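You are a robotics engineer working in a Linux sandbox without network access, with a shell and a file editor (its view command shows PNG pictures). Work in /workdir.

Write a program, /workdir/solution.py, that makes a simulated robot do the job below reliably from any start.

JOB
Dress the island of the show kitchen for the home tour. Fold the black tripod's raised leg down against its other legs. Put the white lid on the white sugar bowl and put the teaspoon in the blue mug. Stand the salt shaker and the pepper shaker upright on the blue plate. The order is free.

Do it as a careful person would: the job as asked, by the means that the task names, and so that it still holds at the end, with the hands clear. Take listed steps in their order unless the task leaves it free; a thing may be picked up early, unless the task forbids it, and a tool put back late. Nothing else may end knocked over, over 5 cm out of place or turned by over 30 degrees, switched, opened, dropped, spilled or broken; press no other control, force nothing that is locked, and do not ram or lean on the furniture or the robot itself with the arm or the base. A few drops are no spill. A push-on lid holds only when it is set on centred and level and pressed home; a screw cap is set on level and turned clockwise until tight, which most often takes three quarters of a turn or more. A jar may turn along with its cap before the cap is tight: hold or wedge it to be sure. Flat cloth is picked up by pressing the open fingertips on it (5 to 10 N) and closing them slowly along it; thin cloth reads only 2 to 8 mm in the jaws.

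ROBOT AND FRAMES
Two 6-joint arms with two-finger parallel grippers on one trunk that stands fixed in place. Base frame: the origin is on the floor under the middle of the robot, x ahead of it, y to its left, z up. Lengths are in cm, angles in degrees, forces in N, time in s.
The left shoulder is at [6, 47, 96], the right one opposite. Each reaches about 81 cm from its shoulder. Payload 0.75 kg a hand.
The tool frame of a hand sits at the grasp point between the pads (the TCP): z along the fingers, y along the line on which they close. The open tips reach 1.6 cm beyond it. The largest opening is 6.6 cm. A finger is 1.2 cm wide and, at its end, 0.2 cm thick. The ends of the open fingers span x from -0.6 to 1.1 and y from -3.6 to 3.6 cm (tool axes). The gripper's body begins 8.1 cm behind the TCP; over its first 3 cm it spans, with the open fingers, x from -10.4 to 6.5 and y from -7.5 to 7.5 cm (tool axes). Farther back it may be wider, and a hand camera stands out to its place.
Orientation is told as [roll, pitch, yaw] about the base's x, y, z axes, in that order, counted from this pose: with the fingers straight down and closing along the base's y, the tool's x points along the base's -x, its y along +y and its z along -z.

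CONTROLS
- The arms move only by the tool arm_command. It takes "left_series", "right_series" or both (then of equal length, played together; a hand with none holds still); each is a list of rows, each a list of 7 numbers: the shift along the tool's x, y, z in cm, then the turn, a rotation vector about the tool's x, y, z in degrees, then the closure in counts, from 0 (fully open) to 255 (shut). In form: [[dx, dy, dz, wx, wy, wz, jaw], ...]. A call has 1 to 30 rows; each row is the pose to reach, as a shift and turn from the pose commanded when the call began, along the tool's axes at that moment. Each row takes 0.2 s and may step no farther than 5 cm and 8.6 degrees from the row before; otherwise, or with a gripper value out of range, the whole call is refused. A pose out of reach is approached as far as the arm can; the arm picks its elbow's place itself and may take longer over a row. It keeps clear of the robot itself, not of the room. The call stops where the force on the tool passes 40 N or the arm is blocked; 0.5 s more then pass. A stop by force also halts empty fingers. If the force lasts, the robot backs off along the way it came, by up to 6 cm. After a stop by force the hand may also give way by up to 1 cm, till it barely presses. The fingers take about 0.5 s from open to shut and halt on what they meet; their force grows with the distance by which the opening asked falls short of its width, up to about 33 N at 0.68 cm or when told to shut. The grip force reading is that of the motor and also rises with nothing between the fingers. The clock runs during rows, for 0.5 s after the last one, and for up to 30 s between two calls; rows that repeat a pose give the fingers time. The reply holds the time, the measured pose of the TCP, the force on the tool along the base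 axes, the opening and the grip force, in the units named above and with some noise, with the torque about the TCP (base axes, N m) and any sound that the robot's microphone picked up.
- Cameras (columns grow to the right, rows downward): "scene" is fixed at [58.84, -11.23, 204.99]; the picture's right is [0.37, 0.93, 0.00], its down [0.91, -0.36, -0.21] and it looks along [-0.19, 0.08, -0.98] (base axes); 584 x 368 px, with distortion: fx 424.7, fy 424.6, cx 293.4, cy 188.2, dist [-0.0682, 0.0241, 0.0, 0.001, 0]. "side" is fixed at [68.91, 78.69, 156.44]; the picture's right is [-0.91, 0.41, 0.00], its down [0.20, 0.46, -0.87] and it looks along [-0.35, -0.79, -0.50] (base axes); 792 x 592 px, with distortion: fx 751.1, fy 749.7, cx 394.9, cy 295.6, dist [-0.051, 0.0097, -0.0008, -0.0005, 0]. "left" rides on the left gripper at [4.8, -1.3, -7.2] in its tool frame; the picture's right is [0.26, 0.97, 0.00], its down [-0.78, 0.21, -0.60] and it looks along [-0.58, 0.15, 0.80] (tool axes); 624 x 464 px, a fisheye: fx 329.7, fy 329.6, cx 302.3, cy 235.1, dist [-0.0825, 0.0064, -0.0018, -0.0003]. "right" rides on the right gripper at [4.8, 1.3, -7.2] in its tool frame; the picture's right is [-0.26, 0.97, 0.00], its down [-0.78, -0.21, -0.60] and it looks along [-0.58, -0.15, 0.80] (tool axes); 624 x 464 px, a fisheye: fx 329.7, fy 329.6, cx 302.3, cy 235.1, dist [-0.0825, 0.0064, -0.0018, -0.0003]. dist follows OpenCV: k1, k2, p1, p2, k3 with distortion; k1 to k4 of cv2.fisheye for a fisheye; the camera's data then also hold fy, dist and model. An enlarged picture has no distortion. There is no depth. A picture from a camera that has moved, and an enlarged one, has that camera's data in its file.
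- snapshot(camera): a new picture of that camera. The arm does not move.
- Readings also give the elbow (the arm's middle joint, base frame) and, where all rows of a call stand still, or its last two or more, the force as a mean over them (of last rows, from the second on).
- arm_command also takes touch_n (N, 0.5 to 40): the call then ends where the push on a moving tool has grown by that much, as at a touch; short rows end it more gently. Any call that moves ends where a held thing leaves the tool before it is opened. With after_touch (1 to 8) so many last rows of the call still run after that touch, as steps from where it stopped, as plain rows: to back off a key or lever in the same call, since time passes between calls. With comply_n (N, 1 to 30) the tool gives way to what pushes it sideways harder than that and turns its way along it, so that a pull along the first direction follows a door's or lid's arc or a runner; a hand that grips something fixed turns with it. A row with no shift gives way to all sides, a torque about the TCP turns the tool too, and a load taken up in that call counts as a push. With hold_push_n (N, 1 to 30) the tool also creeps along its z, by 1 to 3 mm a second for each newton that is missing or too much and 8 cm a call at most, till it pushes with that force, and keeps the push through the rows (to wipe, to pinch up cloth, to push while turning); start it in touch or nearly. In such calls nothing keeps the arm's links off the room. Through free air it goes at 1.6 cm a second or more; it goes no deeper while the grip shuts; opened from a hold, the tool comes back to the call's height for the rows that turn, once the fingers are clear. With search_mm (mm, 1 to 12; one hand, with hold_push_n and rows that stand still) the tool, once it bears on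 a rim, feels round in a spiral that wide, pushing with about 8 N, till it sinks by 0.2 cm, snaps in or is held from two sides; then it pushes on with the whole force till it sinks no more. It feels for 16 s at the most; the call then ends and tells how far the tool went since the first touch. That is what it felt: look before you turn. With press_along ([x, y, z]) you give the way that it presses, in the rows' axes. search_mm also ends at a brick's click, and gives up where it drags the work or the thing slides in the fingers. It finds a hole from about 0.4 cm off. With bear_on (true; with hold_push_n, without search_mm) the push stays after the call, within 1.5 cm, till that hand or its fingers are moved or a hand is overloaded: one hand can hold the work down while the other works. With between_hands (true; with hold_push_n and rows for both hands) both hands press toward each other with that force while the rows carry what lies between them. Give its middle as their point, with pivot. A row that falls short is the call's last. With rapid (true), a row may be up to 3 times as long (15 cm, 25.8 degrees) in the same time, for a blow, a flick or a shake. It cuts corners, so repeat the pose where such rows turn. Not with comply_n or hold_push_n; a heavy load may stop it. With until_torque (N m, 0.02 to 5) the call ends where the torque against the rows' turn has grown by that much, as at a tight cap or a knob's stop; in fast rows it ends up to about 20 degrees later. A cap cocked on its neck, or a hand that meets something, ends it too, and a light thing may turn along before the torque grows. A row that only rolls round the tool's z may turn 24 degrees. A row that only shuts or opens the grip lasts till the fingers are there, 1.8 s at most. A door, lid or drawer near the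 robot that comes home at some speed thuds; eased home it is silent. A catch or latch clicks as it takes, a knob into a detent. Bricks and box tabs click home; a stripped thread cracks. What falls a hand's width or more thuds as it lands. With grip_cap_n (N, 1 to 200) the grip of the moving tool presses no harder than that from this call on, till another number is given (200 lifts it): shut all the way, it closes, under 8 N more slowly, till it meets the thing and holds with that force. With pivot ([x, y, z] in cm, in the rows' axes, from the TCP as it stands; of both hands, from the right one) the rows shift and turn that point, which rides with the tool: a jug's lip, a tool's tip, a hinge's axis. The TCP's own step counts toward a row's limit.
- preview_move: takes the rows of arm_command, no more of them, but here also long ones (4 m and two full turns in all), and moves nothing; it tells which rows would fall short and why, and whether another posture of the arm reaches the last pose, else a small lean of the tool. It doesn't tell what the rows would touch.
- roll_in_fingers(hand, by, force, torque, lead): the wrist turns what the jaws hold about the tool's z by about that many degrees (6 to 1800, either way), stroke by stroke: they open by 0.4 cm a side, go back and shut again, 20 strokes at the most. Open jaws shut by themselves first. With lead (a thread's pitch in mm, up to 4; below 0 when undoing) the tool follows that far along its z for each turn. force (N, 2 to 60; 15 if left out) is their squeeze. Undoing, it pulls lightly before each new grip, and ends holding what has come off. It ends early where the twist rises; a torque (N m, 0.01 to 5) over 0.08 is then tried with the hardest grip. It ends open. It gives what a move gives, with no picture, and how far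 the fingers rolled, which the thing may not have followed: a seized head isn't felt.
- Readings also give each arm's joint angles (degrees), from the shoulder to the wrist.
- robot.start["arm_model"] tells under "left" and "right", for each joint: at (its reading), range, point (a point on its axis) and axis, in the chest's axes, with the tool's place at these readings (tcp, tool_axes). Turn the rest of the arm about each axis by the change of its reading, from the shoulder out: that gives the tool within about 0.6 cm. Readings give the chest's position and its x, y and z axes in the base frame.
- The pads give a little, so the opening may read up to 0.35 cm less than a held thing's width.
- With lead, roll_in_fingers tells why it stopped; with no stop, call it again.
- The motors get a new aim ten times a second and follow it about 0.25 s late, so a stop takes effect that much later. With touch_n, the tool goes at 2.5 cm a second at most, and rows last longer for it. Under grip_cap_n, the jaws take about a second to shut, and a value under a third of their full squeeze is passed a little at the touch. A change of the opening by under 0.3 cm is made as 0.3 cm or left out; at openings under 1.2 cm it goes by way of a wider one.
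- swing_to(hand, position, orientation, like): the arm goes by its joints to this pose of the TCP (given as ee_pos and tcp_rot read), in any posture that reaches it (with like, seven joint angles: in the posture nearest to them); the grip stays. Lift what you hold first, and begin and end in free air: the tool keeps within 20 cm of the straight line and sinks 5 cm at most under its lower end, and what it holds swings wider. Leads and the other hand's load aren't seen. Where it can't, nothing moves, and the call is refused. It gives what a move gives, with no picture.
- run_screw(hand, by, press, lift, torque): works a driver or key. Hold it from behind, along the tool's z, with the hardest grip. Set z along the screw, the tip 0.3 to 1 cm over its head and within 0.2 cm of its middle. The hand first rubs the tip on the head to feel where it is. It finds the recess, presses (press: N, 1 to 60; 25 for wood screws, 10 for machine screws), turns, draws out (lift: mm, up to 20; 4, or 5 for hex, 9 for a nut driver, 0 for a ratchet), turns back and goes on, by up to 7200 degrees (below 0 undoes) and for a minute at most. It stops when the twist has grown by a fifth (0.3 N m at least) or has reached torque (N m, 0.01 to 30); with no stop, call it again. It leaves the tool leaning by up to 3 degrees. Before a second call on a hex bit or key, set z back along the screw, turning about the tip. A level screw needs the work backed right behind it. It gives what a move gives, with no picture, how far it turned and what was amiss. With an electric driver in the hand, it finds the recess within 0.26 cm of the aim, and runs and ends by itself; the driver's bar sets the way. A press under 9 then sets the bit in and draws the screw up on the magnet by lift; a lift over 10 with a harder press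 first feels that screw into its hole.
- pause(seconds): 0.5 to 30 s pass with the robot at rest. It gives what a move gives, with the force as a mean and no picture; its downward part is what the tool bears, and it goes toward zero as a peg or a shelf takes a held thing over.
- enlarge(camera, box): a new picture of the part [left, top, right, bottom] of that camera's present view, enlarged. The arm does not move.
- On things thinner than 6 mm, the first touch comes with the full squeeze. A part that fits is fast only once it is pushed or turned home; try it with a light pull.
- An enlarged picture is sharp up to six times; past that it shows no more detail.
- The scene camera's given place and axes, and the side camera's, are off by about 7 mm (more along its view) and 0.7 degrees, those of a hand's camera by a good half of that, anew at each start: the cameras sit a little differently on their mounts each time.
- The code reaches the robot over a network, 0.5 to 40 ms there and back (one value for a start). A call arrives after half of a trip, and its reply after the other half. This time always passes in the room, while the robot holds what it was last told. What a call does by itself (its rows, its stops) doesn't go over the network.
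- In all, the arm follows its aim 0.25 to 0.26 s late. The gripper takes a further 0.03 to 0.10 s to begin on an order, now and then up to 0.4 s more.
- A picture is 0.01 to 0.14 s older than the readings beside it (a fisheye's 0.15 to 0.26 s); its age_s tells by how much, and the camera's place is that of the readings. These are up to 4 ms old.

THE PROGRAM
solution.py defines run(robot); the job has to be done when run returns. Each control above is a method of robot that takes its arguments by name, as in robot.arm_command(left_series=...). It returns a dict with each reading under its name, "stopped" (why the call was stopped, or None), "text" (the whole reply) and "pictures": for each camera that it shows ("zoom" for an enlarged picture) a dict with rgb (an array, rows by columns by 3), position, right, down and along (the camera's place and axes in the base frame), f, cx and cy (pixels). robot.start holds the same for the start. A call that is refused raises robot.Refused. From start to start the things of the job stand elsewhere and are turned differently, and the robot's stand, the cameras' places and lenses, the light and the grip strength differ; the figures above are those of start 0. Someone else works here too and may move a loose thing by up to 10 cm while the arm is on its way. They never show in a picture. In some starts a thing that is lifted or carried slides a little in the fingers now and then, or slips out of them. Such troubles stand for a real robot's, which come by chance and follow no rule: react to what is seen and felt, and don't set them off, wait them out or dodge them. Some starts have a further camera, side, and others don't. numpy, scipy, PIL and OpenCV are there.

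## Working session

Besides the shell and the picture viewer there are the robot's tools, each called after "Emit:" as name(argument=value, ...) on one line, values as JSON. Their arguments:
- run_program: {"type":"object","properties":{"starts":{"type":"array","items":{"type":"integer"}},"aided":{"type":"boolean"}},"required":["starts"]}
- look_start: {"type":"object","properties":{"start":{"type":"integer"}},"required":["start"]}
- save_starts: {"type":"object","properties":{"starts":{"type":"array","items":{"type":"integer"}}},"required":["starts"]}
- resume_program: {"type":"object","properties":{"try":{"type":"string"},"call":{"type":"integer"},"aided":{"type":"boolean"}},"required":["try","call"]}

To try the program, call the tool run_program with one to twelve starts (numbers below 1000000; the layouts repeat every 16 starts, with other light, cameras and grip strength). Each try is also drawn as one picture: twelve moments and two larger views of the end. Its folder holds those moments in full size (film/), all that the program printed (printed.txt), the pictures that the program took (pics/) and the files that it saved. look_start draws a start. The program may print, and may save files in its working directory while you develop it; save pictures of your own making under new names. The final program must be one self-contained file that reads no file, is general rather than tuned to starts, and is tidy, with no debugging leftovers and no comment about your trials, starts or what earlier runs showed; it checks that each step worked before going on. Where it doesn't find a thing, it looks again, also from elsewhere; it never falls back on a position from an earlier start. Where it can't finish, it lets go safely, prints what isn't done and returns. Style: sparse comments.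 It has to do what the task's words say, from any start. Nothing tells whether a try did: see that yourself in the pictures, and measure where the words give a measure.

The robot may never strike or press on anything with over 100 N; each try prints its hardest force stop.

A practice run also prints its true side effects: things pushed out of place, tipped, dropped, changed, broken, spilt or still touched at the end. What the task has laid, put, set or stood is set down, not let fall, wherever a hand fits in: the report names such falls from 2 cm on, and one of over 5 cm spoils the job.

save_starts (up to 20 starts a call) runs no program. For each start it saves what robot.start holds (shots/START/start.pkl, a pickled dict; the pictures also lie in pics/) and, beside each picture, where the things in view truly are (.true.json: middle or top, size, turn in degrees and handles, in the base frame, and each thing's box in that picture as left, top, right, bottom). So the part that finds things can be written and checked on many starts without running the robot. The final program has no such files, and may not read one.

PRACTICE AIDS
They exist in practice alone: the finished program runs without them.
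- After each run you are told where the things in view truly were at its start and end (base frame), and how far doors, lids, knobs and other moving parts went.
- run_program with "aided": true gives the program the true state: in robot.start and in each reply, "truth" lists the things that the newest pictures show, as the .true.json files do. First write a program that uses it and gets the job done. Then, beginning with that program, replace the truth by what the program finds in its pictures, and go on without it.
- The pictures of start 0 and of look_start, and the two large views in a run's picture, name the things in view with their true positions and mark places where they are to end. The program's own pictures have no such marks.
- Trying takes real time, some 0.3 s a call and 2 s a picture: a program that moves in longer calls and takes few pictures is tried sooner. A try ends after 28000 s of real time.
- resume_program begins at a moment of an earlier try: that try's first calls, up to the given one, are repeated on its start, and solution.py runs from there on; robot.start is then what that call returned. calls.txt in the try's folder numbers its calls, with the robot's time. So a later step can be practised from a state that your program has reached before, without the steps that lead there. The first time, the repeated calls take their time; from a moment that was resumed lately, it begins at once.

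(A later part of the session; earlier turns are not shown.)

```bash
cd /workdir; ls; ls dev dev/src runs; cat dev/src/10_geometry.py
```

```text
dev
pics
runs
shots
solution.py
start0
dev:
__pycache__
base.py
design.py
fit1.py
fit2.py
hand.py
m.png
map.png
mont.py
reg.py
reg1.py
scenes0.png
scenes1.png
src
t_calib.py
tab.py

dev/src:
10_geometry.py
20_arm.py
30_route.py

runs:
002_start0
003_start7
003_start9
004_start0
005_start0
006_start0
007_start12
008_start0
"""Dress the island: fold the tripod's leg, lid on the bowl, spoon in the mug, shakers on the plate.

The overhead camera maps the counter and finds the things. Each hand camera is located on that
map by the counter's grain, which calibrates the arm. Lengths are in cm, angles in degrees.
"""
import copy
import itertools
import math
from dataclasses import dataclass, field, replace

import cv2
import numpy as np
from scipy import ndimage
from scipy.optimize import least_squares
from scipy.spatial.transform import Rotation

TOP = 91.5
UP = np.array([0.0, 0.0, 1.0])
FINGERS_DOWN = np.diag([-1.0, 1.0, -1.0])


class Trouble(Exception):
    """A step did not go as planned; the caller looks again and starts it anew."""


# ---------------------------------------------------------------- geometry

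def rot_x(angle):
    c, s = math.cos(math.radians(angle)), math.sin(math.radians(angle))
    return np.array([[1, 0, 0], [0, c, -s], [0, s, c]])


def rot_y(angle):
    c, s = math.cos(math.radians(angle)), math.sin(math.radians(angle))
    return np.array([[c, 0, s], [0, 1, 0], [-s, 0, c]])


def rot_z(angle):
    c, s = math.cos(math.radians(angle)), math.sin(math.radians(angle))
    return np.array([[c, -s, 0], [s, c, 0], [0, 0, 1]])


def from_rotvec(vector):
    return cv2.Rodrigues(np.radians(np.asarray(vector, float)))[0]


def to_rotvec(matrix):
    return Rotation.from_matrix(matrix).as_rotvec(degrees=True)


def norm(vector):
    return np.linalg.norm(vector, axis=-1)


def unit(vector):
    return vector / (norm(vector)[..., None] + 1e-12)


def heading(vector):
    return math.degrees(math.atan2(vector[1], vector[0]))


def angle_between(a, b):
    return math.degrees(math.acos(np.clip(unit(a) @ unit(b), -1, 1)))


@dataclass
class Pose:
    p: np.ndarray
    R: np.ndarray = field(default_factory=lambda: np.eye(3))

    def __matmul__(self, other):
        return Pose(self.p + self.R @ other.p, self.R @ other.R)

    def inverse(self):
        return Pose(-self.R.T @ self.p, self.R.T)

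    def apply(self, points):
        return np.asarray(points) @ self.R.T + self.p

    def shifted(self, by):
        return Pose(self.p + by, self.R)

    def nudged(self, by):
        """Shifted by by[:3] and turned about its own origin by the rotation vector by[3:]."""
        return Pose(self.p + by[:3], from_rotvec(by[3:]) @ self.R)

    def towards(self, other, share):
        return self.nudged(share * np.r_[other.p - self.p, to_rotvec(other.R @ self.R.T)])


def hand_axes(azimuth, tilt, roll=0.0):
    """Tool axes with the fingers leaning by tilt from straight down toward azimuth."""
    return rot_z(azimuth) @ rot_y(-tilt) @ FINGERS_DOWN @ rot_z(roll)


def meet_plane(origin, rays, height):
    return origin + rays * ((height - origin[2]) / np.minimum(rays[..., 2:], -0.02))


def robust_fit(residual, start, scales, prior=None, rounds=3):
    """Gauss-Newton with Cauchy weights on the rows of residual(x); prior holds x near start."""
    x = np.array(start, float)
    stiffness = np.diag(1 / np.square(np.full(len(x), 100.0) if prior is None else prior))
    for scale in np.repeat(scales, rounds):
        r = residual(x)
        jacobian = np.stack([(residual(x + step) - r) / 1e-3 for step in 1e-3 * np.eye(len(x))], -1)
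        weight = 1 / np.sqrt(scale ** 2 + np.square(r).sum(1))
        a = (jacobian * weight[:, None, None]).reshape(-1, len(x))
        b = (r * weight[:, None]).ravel()
        x = x - np.linalg.solve(a.T @ a + stiffness, a.T @ b + stiffness @ (x - start))
    return x


# ---------------------------------------------------------------- pictures

class View:
    """A picture with its lens and pose."""

    def __init__(self, picture):
        u, _, v = np.linalg.svd(np.array([picture[k] for k in ("right", "down", "along")], float).T)
        self.pose = Pose(np.array(picture["position"], float), u @ v)
        self.focal = np.array([picture["f"], picture.get("fy", picture["f"])], float)
        self.centre = np.array([picture["cx"], picture["cy"]], float)
        self.fisheye = picture.get("model") == "fisheye"
        self.dist = np.array(picture.get("dist", np.zeros(5)), float)
        self.rgb = picture["rgb"]

    def placed(self, pose):
        other = copy.copy(self)
        other.pose = pose
        return other

    def project(self, points):
        x, y, z = np.moveaxis((np.asarray(points) - self.pose.p) @ self.pose.R, -1, 0)
        k = self.dist
        if self.fisheye:
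            r = np.hypot(x, y) + 1e-9
            t = np.minimum(np.arctan2(r, z), 1.7)
            gain = t * np.polyval([k[3], k[2], k[1], k[0], 1], t * t) / r
            u, v = x * gain, y * gain
        else:
            x, y = x / np.maximum(z, 0.1), y / np.maximum(z, 0.1)
            r2 = np.minimum(x * x + y * y, 2.0)
            gain = np.polyval([k[4], k[1], k[0], 1], r2)
            u = x * gain + 2 * k[2] * x * y + k[3] * (r2 + 2 * x * x)
            v = y * gain + 2 * k[3] * x * y + k[2] * (r2 + 2 * y * y)
        return np.stack([u, v], -1) * self.focal + self.centre

    def shows(self, pixels, margin=2):
        height, width = self.rgb.shape[:2]
        inside = ((pixels >= margin) & (pixels < [width - 1 - margin, height - 1 - margin])).all(-1)
        if self.fisheye:
            inside &= norm(pixels - [width / 2, height / 2]) < 0.48 * width - margin
        return inside

    def sample(self, points):
        """The colours at a grid of points in the room, and where they are in the picture."""
        pixels = self.project(points).astype(np.float32)
        colours = cv2.remap(self.rgb, pixels[..., 0], pixels[..., 1], cv2.INTER_LINEAR)
        return colours, self.shows(pixels) & colours.any(-1)


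class Grid:
    """A level raster over the counter: rows run along x, columns along y."""

    def __init__(self, step, low=(16.0, -76.0), high=(96.0, 80.0)):
        self.step, self.low = step, np.array(low, float)
        self.shape = tuple(np.round((np.array(high) - low) / step).astype(int))

    def points(self, height):
        return self.at(np.moveaxis(np.indices(self.shape), 0, -1), height)

    def at(self, cells, height):
        flat = self.low + np.asarray(cells) * self.step
        return np.concatenate([flat, np.full(flat.shape[:-1] + (1,), height)], -1)

    def cells(self, points):
        return np.round((np.asarray(points)[..., :2] - self.low) / self.step).astype(int)


def blur(image, sigma):
    return cv2.GaussianBlur(image.astype(np.float32), (0, 0), sigma)


def overhead_mosaic(robot):
    """One sharp picture of the counter, joined from enlargements of the overhead camera."""
    whole = View(robot.snapshot(camera="scene")["pictures"]["scene"])
    height, width = whole.rgb.shape[:2]
    focal = (whole.pose.p[2] - TOP) / 0.095
    zoom = focal / whole.focal[0]
    mosaic = copy.copy(whole)
    mosaic.focal, mosaic.dist, mosaic.fisheye = np.array([focal, focal]), np.zeros(5), False
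    mosaic.centre = 1.08 * zoom * whole.centre
    size = (int(1.08 * zoom * width), int(1.08 * zoom * height))
    rays = (np.moveaxis(np.indices(size[::-1])[::-1], 0, -1) - mosaic.centre) / focal
    rays = np.dstack([rays, np.ones(size[::-1])]) @ whole.pose.R.T
    coarse, seen = whole.sample(whole.pose.p + 100 * rays)
    total, weights = 1e-3 * coarse * seen[..., None], np.full(size[::-1], 1e-3)

    counter = whole.project(Grid(4.0, (26, -62), (88, 66)).points(TOP)).reshape(-1, 2)
    span = np.array([width, height]) / zoom
    starts = [np.linspace(0, full - part, math.ceil(zoom * 1.06)) for full, part in zip((width, height), span)]
    for corner in map(np.array, itertools.product(*starts)):
        if ((counter > corner) & (counter < corner + span)).all(1).sum() < 3:
            continue
        box = [float(v) for v in (*corner, *(corner + span))]
        tile = View(robot.enlarge(camera="scene", box=box)["pictures"]["zoom"])
        scale = focal / tile.focal[0]
        warp = np.c_[scale * np.eye(2), mosaic.centre - scale * tile.centre]
        feather = ndimage.distance_transform_cdt(np.pad(np.ones(tile.rgb.shape[:2], bool)[2:-2, 2:-2], 2))
        weight = cv2.warpAffine(np.minimum(feather, 12).astype(np.float32), warp, size)
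        colours = cv2.warpAffine(tile.rgb, warp, size, flags=cv2.INTER_CUBIC)
        both = (weight > 1) & seen & (colours.max(-1) < 240) & (coarse.max(-1) < 240)
        if both.sum() > 500:
            gain = coarse[both].mean(0) / colours[both].mean(0)
            total += colours * gain * weight[..., None]
            weights += weight
    mosaic.rgb = np.clip(total / weights[..., None] + 0.5, 0, 255).astype(np.uint8)
    return mosaic


class GrainMap:
    """The counter's grain as seen from above; a hand camera is located by matching it."""

    def __init__(self, mosaic):
        self.levels = {step: self.grain(mosaic, Grid(step))[0] for step in (0.2, 0.1)}

    @staticmethod
    def grain(view, grid):
        colours, seen = view.sample(grid.points(TOP))
        light = np.log(colours.mean(-1) + 12) * seen
        fine, broad = (blur(light, s) / (blur(seen, s) + 1e-6) for s in (1.2, 8))
        return (fine - broad) * seen, seen

    def matches(self, view, step, search, half=14):
        """Rays of the camera (its own axes) and the points of the counter that they show."""
        reference, whole = self.levels[step], Grid(step)
        radius = min(40.0, 3.6 * (view.pose.p[2] - TOP))
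        border = half + search
        low = np.maximum(whole.cells(view.pose.p - radius), search)
        high = np.minimum(whole.cells(view.pose.p + radius), np.array(whole.shape) - search)
        if (high - low < 4 * half).any():
            return np.zeros((0, 3)), np.zeros((0, 3))
        image, seen = self.grain(view, Grid(step, whole.low + low * step, whole.low + high * step))
        complete = ndimage.minimum_filter(seen, 2 * half + 1, mode="constant")
        stride = int(np.clip(radius / step / 18, 7, 20))
        sources, targets = [], []
        for i, j in np.argwhere(complete[::stride, ::stride]) * stride:
            cell = low + (i, j)
            patch = image[i - half:i + half + 1, j - half:j + half + 1]
            if norm(whole.at(cell, TOP)[:2] - view.pose.p[:2]) > radius or patch.std() < 0.015:
                continue
            area = reference[cell[0] - border:cell[0] + border + 1, cell[1] - border:cell[1] + border + 1]
            score = cv2.matchTemplate(area, patch, cv2.TM_CCOEFF_NORMED)
            _, best, _, (b, a) = cv2.minMaxLoc(score)
            if best > 0.55 and 0 < min(a, b) and max(a, b) < 2 * search:
                peak = [peak_offset(*score[a - 1:a + 2, b]) + a, peak_offset(*score[a, b - 1:b + 2]) + b]
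                sources.append(cell)
                targets.append(cell + peak - search)
        sources, targets = (whole.at(np.reshape(c, (-1, 2)), TOP) for c in (sources, targets))
        return unit((sources - view.pose.p) @ view.pose.R), targets

    def locate(self, view, rough):
        """The matches that agree on one pose of the camera, or None."""
        stages = [(0.2, 32, (3, 1.5, 0.7, 0.3)), (0.2, 8, (0.7, 0.3))] if rough else []
        for step, search, scales in stages + [(0.1, 8, (0.4, 0.15)), (0.1, 3, (0.1, 0.06))]:
            rays, points = self.matches(view, step, search)
            if len(rays) < 15:
                return None

            def misses(change):
                pose = view.pose.nudged(change)
                return (meet_plane(pose.p, rays @ pose.R.T, TOP) - points)[:, :2]

            change = robust_fit(misses, np.zeros(6), scales, prior=[2, 2, 2, 5, 5, 5])
            agree = norm(misses(change)) < 0.12
            view = view.placed(view.pose.nudged(change))
        if agree.sum() < 25 or agree.mean() < 0.65:
            return None
        keep = np.flatnonzero(agree)
        keep = keep[np.linspace(0, len(keep) - 1, min(len(keep), 60)).astype(int)]
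        return rays[keep], points[keep]


def peak_offset(before, peak, after):
    return 0.5 * (before - after) / np.minimum(before - 2 * peak + after, -1e-9)
```

```bash
cd /workdir; cat dev/src/20_arm.py
```

```text
# ---------------------------------------------------------------- arms

UPPER_ARM, FOREARM, HAND_LENGTH, UPPER_ARM_LEAN = 30.585, 30.0, 20.0, 11.22
WRIST_TO_TOOL = np.array([[0.0, 0, 1], [0, 1, 0], [-1, 0, 0]])
JOINT_LOW = np.array([-150, -70, 28, -150, 12, -168])
JOINT_HIGH = np.array([150, 66, 165, 150, 122, 168])
FULL_GAP = 6.6

# A joint rests short of its aim by SAG per N m of weight, give or take its friction.
SAG = np.array([0, 0.192, 0.1, 0, 0.3, 0])
FRICTION = np.array([0.18, 0.3, 0.2, 0.12, 0.15, 0.15])
FRICTION_PER_LOAD = np.array([0, 0.094, 0.043, 0, 0.15, 0])
# With the elbow straighter than this, opposed friction in shoulder and elbow reads as a collision.
STRETCHED = 54.0

# Calibration of an arm: joint offsets, bending per N m, camera mount, place of the shoulder.
CALIBRATION_PRIOR = np.r_[[1.5, 1, 1, 3, 3, 3], [0.08, 0.1, 0.3], [0.45] * 3, [0.25] * 3, [0.05] * 3]


class Arm:
    """One arm. Joints are waist, shoulder, elbow, forearm roll, wrist pitch and tool roll."""

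    def __init__(self, robot, side):
        self.robot, self.side = robot, side
        self.outward = 1 if side == "left" else -1
        self.signs = np.array([-self.outward, 1, 1, -self.outward, 1, -self.outward])
        start = robot.start
        self.shoulder = np.add(start["arm_model"][side]["point"][1], start["chest position"])
        self.calibration = np.zeros(len(CALIBRATION_PRIOR))
        self.sightings = []
        self.learned = {1: np.zeros(6), 0: np.zeros(6), -1: np.zeros(6)}
        self.senses = np.zeros(6, int)
        self.jaw = 0
        self.take_readings(start)
        self.aim, self.aim_known = self.chain(self.read)[0], False
        self.mount = self.aim.inverse() @ View(start["pictures"][side]).pose

    def chain(self, q):
        """Nominal tool pose, and a point on each joint's axis with its direction."""
        waist = rot_z(q[0])
        elbow = self.shoulder + waist @ rot_y(q[1] + UPPER_ARM_LEAN)[:, 2] * UPPER_ARM
        forearm = waist @ rot_y(q[1] + q[2] - 90)
        wrist = elbow + forearm[:, 0] * FOREARM
        rolled = forearm @ rot_x(q[3])
        tool = rolled @ rot_y(q[4]) @ rot_x(q[5]) @ WRIST_TO_TOOL
        points = np.array([self.shoulder, self.shoulder, elbow, wrist, wrist, wrist])
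        axes = np.array([UP, waist[:, 1], waist[:, 1], forearm[:, 0], rolled[:, 1], tool[:, 2]])
        return Pose(wrist + tool[:, 2] * HAND_LENGTH, tool), points, axes

    def solve(self, pose):
        """Nominal joints for a tool pose, elbow up; None if it is too far."""
        wrist = pose.p - pose.R[:, 2] * HAND_LENGTH - self.shoulder
        far = norm(wrist)
        if not 12 < far < UPPER_ARM + FOREARM - 0.02:
            return None
        lift = math.acos((UPPER_ARM ** 2 + far ** 2 - FOREARM ** 2) / (2 * UPPER_ARM * far))
        bend = math.acos((far ** 2 - UPPER_ARM ** 2 - FOREARM ** 2) / (2 * UPPER_ARM * FOREARM))
        shoulder = math.degrees(math.acos(wrist[2] / far) - lift) - UPPER_ARM_LEAN
        elbow = math.degrees(bend) + UPPER_ARM_LEAN
        m = (rot_z(heading(wrist)) @ rot_y(shoulder + elbow - 90)).T @ pose.R @ WRIST_TO_TOOL.T
        pitch = math.degrees(math.acos(np.clip(m[0, 0], -1, 1)))
        return np.array([heading(wrist), shoulder, elbow, heading([-m[2, 0], m[1, 0]]), pitch,
                         heading([m[0, 2], m[0, 1]])])

    def weights(self, q):
        """Torque of the arm's own weight about each joint, in N m."""
        tool, points, axes = self.chain(q)
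        middles = np.array([(points[1] + points[2]) / 2, (points[2] + points[3]) / 2, points[3] + 8 * tool.R[:, 2]])
        carried = np.array([[1, 1, 1]] * 2 + [[0, 1, 1]] + [[0, 0, 1]] * 3) * [0.8, 0.8, 0.9]
        levers = carried @ middles - carried.sum(1)[:, None] * points
        return 0.0981 * (axes[:, 1] * levers[:, 0] - axes[:, 0] * levers[:, 1])

    def joint_errors(self, q, calibration):
        return calibration[:6] + np.insert(calibration[6:9], [0, 2, 3], 0) * self.weights(q)

    def true_pose(self, read, calibration=None):
        calibration = self.calibration if calibration is None else calibration
        return self.chain(read + self.joint_errors(read, calibration))[0].shifted(calibration[15:])

    def camera_pose(self, read, calibration):
        return self.true_pose(read, calibration) @ self.mount.nudged(calibration[9:15])

    def joints_for(self, pose):
        """The readings at which the tool truly has this pose; None if it cannot get there."""
        q = self.solve(pose.shifted(-self.calibration[15:]))
        if q is None:
            return None
        q = q - self.joint_errors(q, self.calibration)
        return q if ((q > JOINT_LOW) & (q < JOINT_HIGH)).all() else None

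    @property
    def pose(self):
        return self.true_pose(self.read)

    def take_readings(self, reply):
        q = np.delete(reply[self.side + "_joint angles"], 2) * self.signs
        turn = Rotation.from_euler("xyz", reply[self.side + "_tcp_rot"], degrees=True).as_matrix() @ FINGERS_DOWN
        tool, points, axes = self.chain(q)
        jacobian = np.r_[np.radians(np.cross(axes, tool.p - points).T) / 0.015, axes.T / 0.1, np.eye(6) / 0.08]
        error = np.r_[(reply[self.side + "_ee_pos"] - tool.p) / 0.015, to_rotvec(turn @ tool.R.T) / 0.1, np.zeros(6)]
        self.read = q + np.linalg.lstsq(jacobian, error, rcond=None)[0]
        self.gap = reply[self.side + "_finger_gap"]

    def aim_for(self, q, senses):
        """The aim that brings the joints to rest at q when they get there turning in these senses."""
        load = self.weights(q)
        learned = np.array([self.learned[s][j] for j, s in enumerate(senses)])
        return q - SAG * load + senses * (FRICTION + FRICTION_PER_LOAD * np.abs(load)) + learned

    def swing(self, q):
        """A free-air move to an absolute pose, after which the commanded pose is known."""
        senses = np.sign(q - self.read).astype(int)
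        aim = self.aim_for(q, senses)
        tool = self.chain(aim)[0]
        angles = Rotation.from_matrix(tool.R @ FINGERS_DOWN).as_euler("xyz", degrees=True)
        reply = self.robot.swing_to(hand=self.side, position=tool.p.tolist(), orientation=angles.tolist(),
                                    like=np.insert(aim * self.signs, 2, 0).tolist())
        self.take_readings(reply)
        self.aim, self.aim_known, self.senses = tool, True, senses
        self.check(reply)

    def check(self, reply):
        if reply["stopped"]:
            self.aim, self.aim_known = self.chain(self.read)[0], False
            self.senses = np.zeros(6, int)
            raise Trouble(f"the {self.side} arm stopped: {reply['stopped']}")

    def send(self, aims, **options):
        """Command a list of (tool pose, jaw) pairs, cut into rows and calls that the robot takes."""
        rows, last = [], self.aim
        for pose, jaw in aims:
            count = math.ceil(max(norm(pose.p - last.p) / 4.5, norm(to_rotvec(pose.R @ last.R.T)) / 8, 1e-9))
            rows += [(last.towards(pose, (k + 1) / count), jaw) for k in range(count)]
            last = pose
        for part in np.array_split(np.arange(len(rows)), math.ceil(len(rows) / 30)):
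            back = self.aim.inverse()
            steps = [(back @ rows[k][0], rows[k][1]) for k in part]
            series = [[*step.p.tolist(), *to_rotvec(step.R).tolist(), int(jaw)] for step, jaw in steps]
            reply = self.robot.arm_command(**{self.side + "_series": series}, **options)
            self.aim, self.jaw = rows[part[-1]]
            self.take_readings(reply)
            self.check(reply)

    def follow(self, path, learn=True):
        """Drive the readings through a list of joint vectors, one a row, allowing for friction."""
        aims, last, senses = [], self.read, self.senses
        for q in path:
            turning = np.abs(q - last) > 0.02
            senses = np.where(turning, np.sign(q - last), senses).astype(int)
            if min(q[2], last[2]) < STRETCHED and senses[1] * senses[2] < 0:
                stairs, senses = self.stairs(last, q, senses)
                aims += stairs
            else:
                aims.append(self.aim_for(q, senses))
            last = q
        self.send([(self.chain(aim)[0], self.jaw) for aim in aims + aims[-1:] * 2])
        self.senses = senses
        if learn:
            for j, sense in enumerate(senses):
                self.learned[sense][j] += 0.7 * np.clip(last[j] - self.read[j], -0.5, 0.5) * abs(sense)

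    def stairs(self, start, end, senses):
        """Turn shoulder and elbow by turns, the one that lifts the hand first, the other relaxed."""
        first, second = (1, 2) if senses[1] < 0 else (2, 1)
        count = math.ceil(max(min(abs(end - start)[1:3]), 0.01) / 0.6)
        aims = []
        for k in range(count):
            before, after = (start + (end - start) * share / count for share in (k, k + 1))
            halfway = after.copy()
            halfway[second] = before[second]
            for q, resting in ((halfway, second), (after, first)):
                state = np.where(np.arange(6) == resting, 0, senses)
                aims += [self.aim_for(q, state)] * 2
        return aims, state

    def line(self, goal, step=1.0):
        """Joint vectors along the straight line to a pose, slowing toward its end."""
        here = self.pose
        length = max(norm(goal.p - here.p) / step, norm(to_rotvec(goal.R @ here.R.T)) / (4 * step))
        count = math.ceil(length + 1.5) if length > 0.3 else 1
        shares = 1 - np.linspace(1, 0, count + 1)[1:] ** 1.5
        path = [self.joints_for(here.towards(goal, share)) for share in shares]
        if any(q is None for q in path) or np.abs(np.diff([self.read] + path, axis=0)).max() > 40:
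            raise Trouble(f"the {self.side} arm cannot move straight there")
        return path

    def move(self, goal, step=1.0, within=None, learn=True):
        """Move straight to a pose; with within, correct until the tool is that near."""
        self.follow(self.line(goal, step), learn)
        for _ in range(4 if within else 0):
            if norm(goal.p - self.pose.p) < within:
                break
            self.follow(self.line(goal), learn)

    def open_to(self, gap, rows=1):
        jaws = np.linspace(self.jaw, 255 * (1 - gap / FULL_GAP), rows + 1)[1:]
        self.send([(self.aim, round(jaw)) for jaw in [*jaws, jaws[-1]]])

    def picture(self):
        """A picture of the hand camera at its calibrated pose, and the readings that go with it."""
        view = View(self.robot.snapshot(camera=self.side)["pictures"][self.side])
        read = self.solve(view.pose @ self.mount.inverse())
        return view.placed(self.camera_pose(read, self.calibration)), read

    def sight_errors(self, calibration, move_points=None):
        """By how much the matched rays miss their points on the counter, in standard deviations."""
        errors = []
        for read, rays, points in self.sightings:
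            camera = self.camera_pose(read, calibration)
            towards = ((move_points(points) if move_points else points) - camera.p) @ camera.R
            spread = np.hypot(0.0015, 0.04 / norm(towards))
            errors.append(((unit(towards) - rays) / spread[:, None]).ravel())
        return np.concatenate(errors + [calibration / CALIBRATION_PRIOR])

    def look(self, grain, rough=False):
        """Take a picture and, if the counter's grain shows in it, refine the calibration."""
        view, read = self.picture()
        found = grain.locate(view, rough)
        if found:
            self.sightings.append((read, *found))
            self.calibration = least_squares(self.sight_errors, self.calibration, x_scale=CALIBRATION_PRIOR,
                                             max_nfev=6).x
        return view.placed(self.camera_pose(read, self.calibration))


def calibrate_overhead(arms, given):
    """Fit the overhead camera's pose together with both arms; returns its correction."""
    prior = np.array([0.5, 0.5, 1.0, 0.5, 0.5, 0.5])

    def mover(change):
        pose = given.nudged(change)
        return lambda points: meet_plane(pose.p, (points - given.p) @ given.R @ pose.R.T, TOP)

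    def errors(x):
        parts = [arm.sight_errors(c, mover(x[:6])) for arm, c in zip(arms, np.split(x[6:], len(arms)))]
        return np.concatenate(parts + [x[:6] / prior])

    start = np.concatenate([np.zeros(6)] + [arm.calibration for arm in arms])
    x = least_squares(errors, start, x_scale=np.r_[prior, np.tile(CALIBRATION_PRIOR, len(arms))], max_nfev=10).x
    for arm, calibration in zip(arms, np.split(x[6:], len(arms))):
        arm.calibration = calibration
        arm.sightings = [(read, rays, mover(x[:6])(points)) for read, rays, points in arm.sightings]
    return x[:6]
```

```bash
cd /workdir; cat dev/src/30_route.py; cat dev/t_calib.py; cat dev/tab.py; cat dev/mont.py
```

```text
# ---------------------------------------------------------------- keeping clear

# Cross-sections of a finger: tool z, lowest and highest x, inner and outer y beyond half the gap.
FINGER = np.array([[1.6, -0.25, 0.85, 0.0, 0.25], [0.0, -0.9, 1.25, 0.1, 0.8], [-2.0, -1.6, 1.7, 0.25, 1.75],
                   [-4.0, -2.35, 2.6, 0.4, 2.5], [-5.5, -2.75, 2.75, 0.5, 2.65], [-7.0, -2.1, 2.1, 0.5, 2.65]])
PAD = np.array([0.3, 0.0, 1.0])


def box_points(*ranges, spacing=1.5):
    axes = [np.linspace(low, high, math.ceil((high - low) / spacing) + 1) for low, high in ranges]
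    points = np.array(list(itertools.product(*axes)))
    return points[(points[..., None] == np.array(ranges)).any((1, 2))]


def finger_points(gap):
    depths = np.r_[1.6, 1.0, np.arange(0.3, -7.1, -0.9)]
    sections = zip(depths, *(np.interp(-depths, -FINGER[:, 0], FINGER[:, k]) for k in range(1, 5)))
    return np.array([[x, side * (gap / 2 + y), z] for z, x0, x1, y0, y1 in sections
                     for x in (x0, (x0 + x1) / 2, x1) for y in (y0, y1) for side in (-1, 1)])


HAND_BODY = np.concatenate([box_points((-2.2, 2.2), (-7.6, 7.6), (-10, -7)),
                            box_points((-3.4, 3.4), (-2.6, 2.6), (-22, -10), spacing=2.3),
                            box_points((-11, -5), (-2.5, 2.5), (-14, -9), spacing=2.0),
                            box_points((4.2, 6.4), (-2.3, 2.3), (-8.8, -7.0))])


@dataclass
class Obstacles:
    """Upright posts (x, y, radius, top) and rods (two ends, radius) over a level floor."""
    posts: list = field(default_factory=list)
    rods: list = field(default_factory=list)
    floor: float = TOP

    def __add__(self, other):
        return Obstacles(self.posts + other.posts, self.rods + other.rods, max(self.floor, other.floor))

    def clearance(self, points, floor=True):
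        least = points[:, 2].min() - self.floor if floor else np.inf
        if self.posts:
            posts = np.array(self.posts)
            out = norm(points[:, None, :2] - posts[:, :2]) - posts[:, 2]
            above = points[:, None, 2] - posts[:, 3]
            apart = np.hypot(np.maximum(out, 0), np.maximum(above, 0)) + np.minimum(np.maximum(out, above), 0)
            least = min(least, apart.min())
        if self.rods:
            start, end, radius = map(np.array, zip(*self.rods))
            offset, span = points[:, None] - start, end - start
            along = np.clip((offset * span).sum(-1) / np.square(span).sum(-1), 0, 1)
            least = min(least, (norm(offset - along[..., None] * span) - radius).min())
        return least


def arm_clearance(arm, q, obstacles, outline):
    """Least distance from the obstacles of the forearm and of the outline that rides with the tool."""
    _, joints, _ = arm.chain(q)
    return min(obstacles.clearance(arm.true_pose(q).apply(outline)),
               obstacles.clearance(np.linspace(joints[2], joints[3], 9)) - 3.8)


def joint_path(arm, start, end):
    count = math.ceil(max(np.abs(end - start).max() / 6, norm(arm.true_pose(end).p - arm.true_pose(start).p) / 2.5, 1))
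    return list(np.linspace(start, end, count + 1)[1:])


def straight_path(arm, start, end):
    a, b = arm.true_pose(start), arm.true_pose(end)
    count = math.ceil(max(norm(b.p - a.p) / 2, norm(to_rotvec(b.R @ a.R.T)) / 5, 1))
    path = [arm.joints_for(a.towards(b, (k + 1) / count)) for k in range(count - 1)] + [end]
    if any(q is None for q in path) or np.abs(np.diff([start] + path, axis=0)).max() > 25:
        return joint_path(arm, start, end)
    return path


def raised(arm, q, height):
    """Joints that hold the tool at this height over its place, drawn in or tipped up where needed."""
    pose = arm.true_pose(q)
    if height <= pose.p[2] + 0.05:
        return q
    out = unit((pose.p - arm.shoulder) * [1, 1, 0])
    for tip, back in itertools.product((0, 10, 20, 35), (0, 2, 4, 7)):
        higher = arm.joints_for(pose.nudged(np.r_[UP * (height - pose.p[2]) - back * out, tip * np.cross(out, UP)]))
        if higher is not None and higher[2] > min(q[2], STRETCHED) - 6 and np.abs(higher - q).max() < 90:
            return higher
    return None


def route(arm, start, end, obstacles, outline, margin=1.8, level=False):
    """The lowest way between two joint vectors that keeps clear; with level, in a straight line."""
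    needed = [min(margin, arm_clearance(arm, q, obstacles, outline)) - 0.15 for q in (start, end)]
    low, high = sorted(arm.true_pose(q).p[2] for q in (start, end))
    for height in [low] + [high + rise for rise in (0, 2, 4, 6, 9, 12, 16, 21)]:
        a, b = raised(arm, start, height), raised(arm, end, height)
        if a is None or b is None:
            continue
        legs = [straight_path(arm, start, a), (straight_path if level else joint_path)(arm, a, b),
                straight_path(arm, b, end)]
        across = np.interp(np.arange(len(legs[1])) + 1, [0, 2, len(legs[1]) - 2, len(legs[1])],
                           [needed[0], margin - 0.15, margin - 0.15, needed[1]]) if len(legs[1]) > 4 else min(needed)
        limits = np.r_[np.full(len(legs[0]), needed[0]), np.broadcast_to(across, len(legs[1])),
                       np.full(len(legs[2]), needed[1])]
        path = legs[0] + legs[1] + legs[2]
        if all(arm_clearance(arm, q, obstacles, outline) >= limit for q, limit in zip(path, limits)):
            return path + [end]
    return None

import pickle,time
CALIBRATION_VIEWS = [(42, 25, 114, 0, 0, 0), (35, 35, 115, 30, 50, 0), (50, 35, 114, 75, 50, 0), (35, 20, 114, 90, 40, -165),
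                     (35, 35, 115, 45, 50, -150), (55, 20, 115, 0, 50, 150), (35, 35, 115, -45, 40, 150), (40, 5, 114, -30, 50, 0)]
def run(robot):
    arms=[Arm(robot,s) for s in ('left','right')]; out=open('log.txt','w'); D={'pics':[]}
    slab=Obstacles(floor=109); outline=np.r_[HAND_BODY,finger_points(FULL_GAP)]
    def parked(a): return a.joints_for(Pose(np.array([23,a.outward*64,118.]),hand_axes(a.outward*45,0)))
    for a in arms: a.swing(parked(a))
    t=time.time(); mosaic=overhead_mosaic(robot); grain=GrainMap(mosaic); print('mosaic',time.time()-t,file=out)
    for a in arms:
        for x,y,z,az,tilt,roll in CALIBRATION_VIEWS:
            p=np.array([x,y*a.outward,z],float); o=a.outward
            q=a.joints_for(Pose(p,hand_axes(heading(p-a.shoulder)-o*az,tilt,o*roll)))
            path=None if q is None else route(a,a.read,q,slab,outline)
            if path is None: print('no',x,y,q,file=out); continue
            a.follow(path); t=time.time(); n=len(a.sightings); c0=a.calibration.copy()
            v=a.look(grain,rough=True); D['pics'].append((a.side,a.read,v))
            print(a.side,len(path),np.round(q-a.read,2),len(a.sightings)-n,np.round(a.true_pose(a.read,c0).p-a.pose.p,2),np.round(a.sight_errors(a.calibration).std(),2),round(time.time()-t,1),file=out)
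        a.follow(route(a,a.read,parked(a),slab,outline))
    D['raw']=[list(a.sightings) for a in arms]
    t=time.time(); ch=calibrate_overhead(arms,mosaic.pose); print(np.round(ch,2),time.time()-t,file=out)
    for a in arms: print(np.round(a.calibration,2),a.sight_errors(a.calibration).std(),file=out)
    D.update(mosaic=mosaic.__dict__|{'pose':(mosaic.pose.p,mosaic.pose.R)},change=ch,cal=[a.calibration for a in arms],start={k:v for k,v in robot.start.items()})
    D['pics']=[(s,r,v.__dict__|{'pose':(v.pose.p,v.pose.R)}) for s,r,v in D['pics']]
    pickle.dump(D,open('data.pkl','wb'))
import json,pickle,glob,sys
for i in map(int,sys.argv[1:]):
    s=pickle.load(open(f'shots/{i}/start.pkl','rb'))
    T={}
    for f in glob.glob(f'shots/{i}/pics/*.true.json'):
        for t in json.load(open(f))['things']: T[t['name']]=t
    print('==',i,list(s['pictures']),'L',s['left_ee_pos'],s['left_tcp_rot'],'R',s['right_ee_pos'],s['right_tcp_rot'],s['chest position'],'scene',s['pictures']['scene']['position'],s['pictures']['scene']['along'],s['pictures']['scene']['f'],s['pictures']['scene']['rgb'].shape)
    for n in sorted(T):
        t=T[n]; print('  ',n,{k:v for k,v in t.items() if k not in('name','box','moves')})
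import sys,cv2,numpy as np
def mont(ims,out,cols=3,w=520):
    ims=[cv2.imread(i) if isinstance(i,str) else i for i in ims]
    ims=[cv2.resize(i,(w,int(i.shape[0]*w/i.shape[1])),interpolation=cv2.INTER_AREA) for i in ims]
    h=max(i.shape[0] for i in ims)
    ims=[cv2.copyMakeBorder(i,0,h-i.shape[0],0,0,0) for i in ims]
    while len(ims)%cols: ims.append(np.zeros_like(ims[0]))
    cv2.imwrite(out,np.vstack([np.hstack(ims[r:r+cols]) for r in range(0,len(ims),cols)]))
if __name__=='__main__':
    mont(sys.argv[4:],sys.argv[1],int(sys.argv[2]),int(sys.argv[3]))
```

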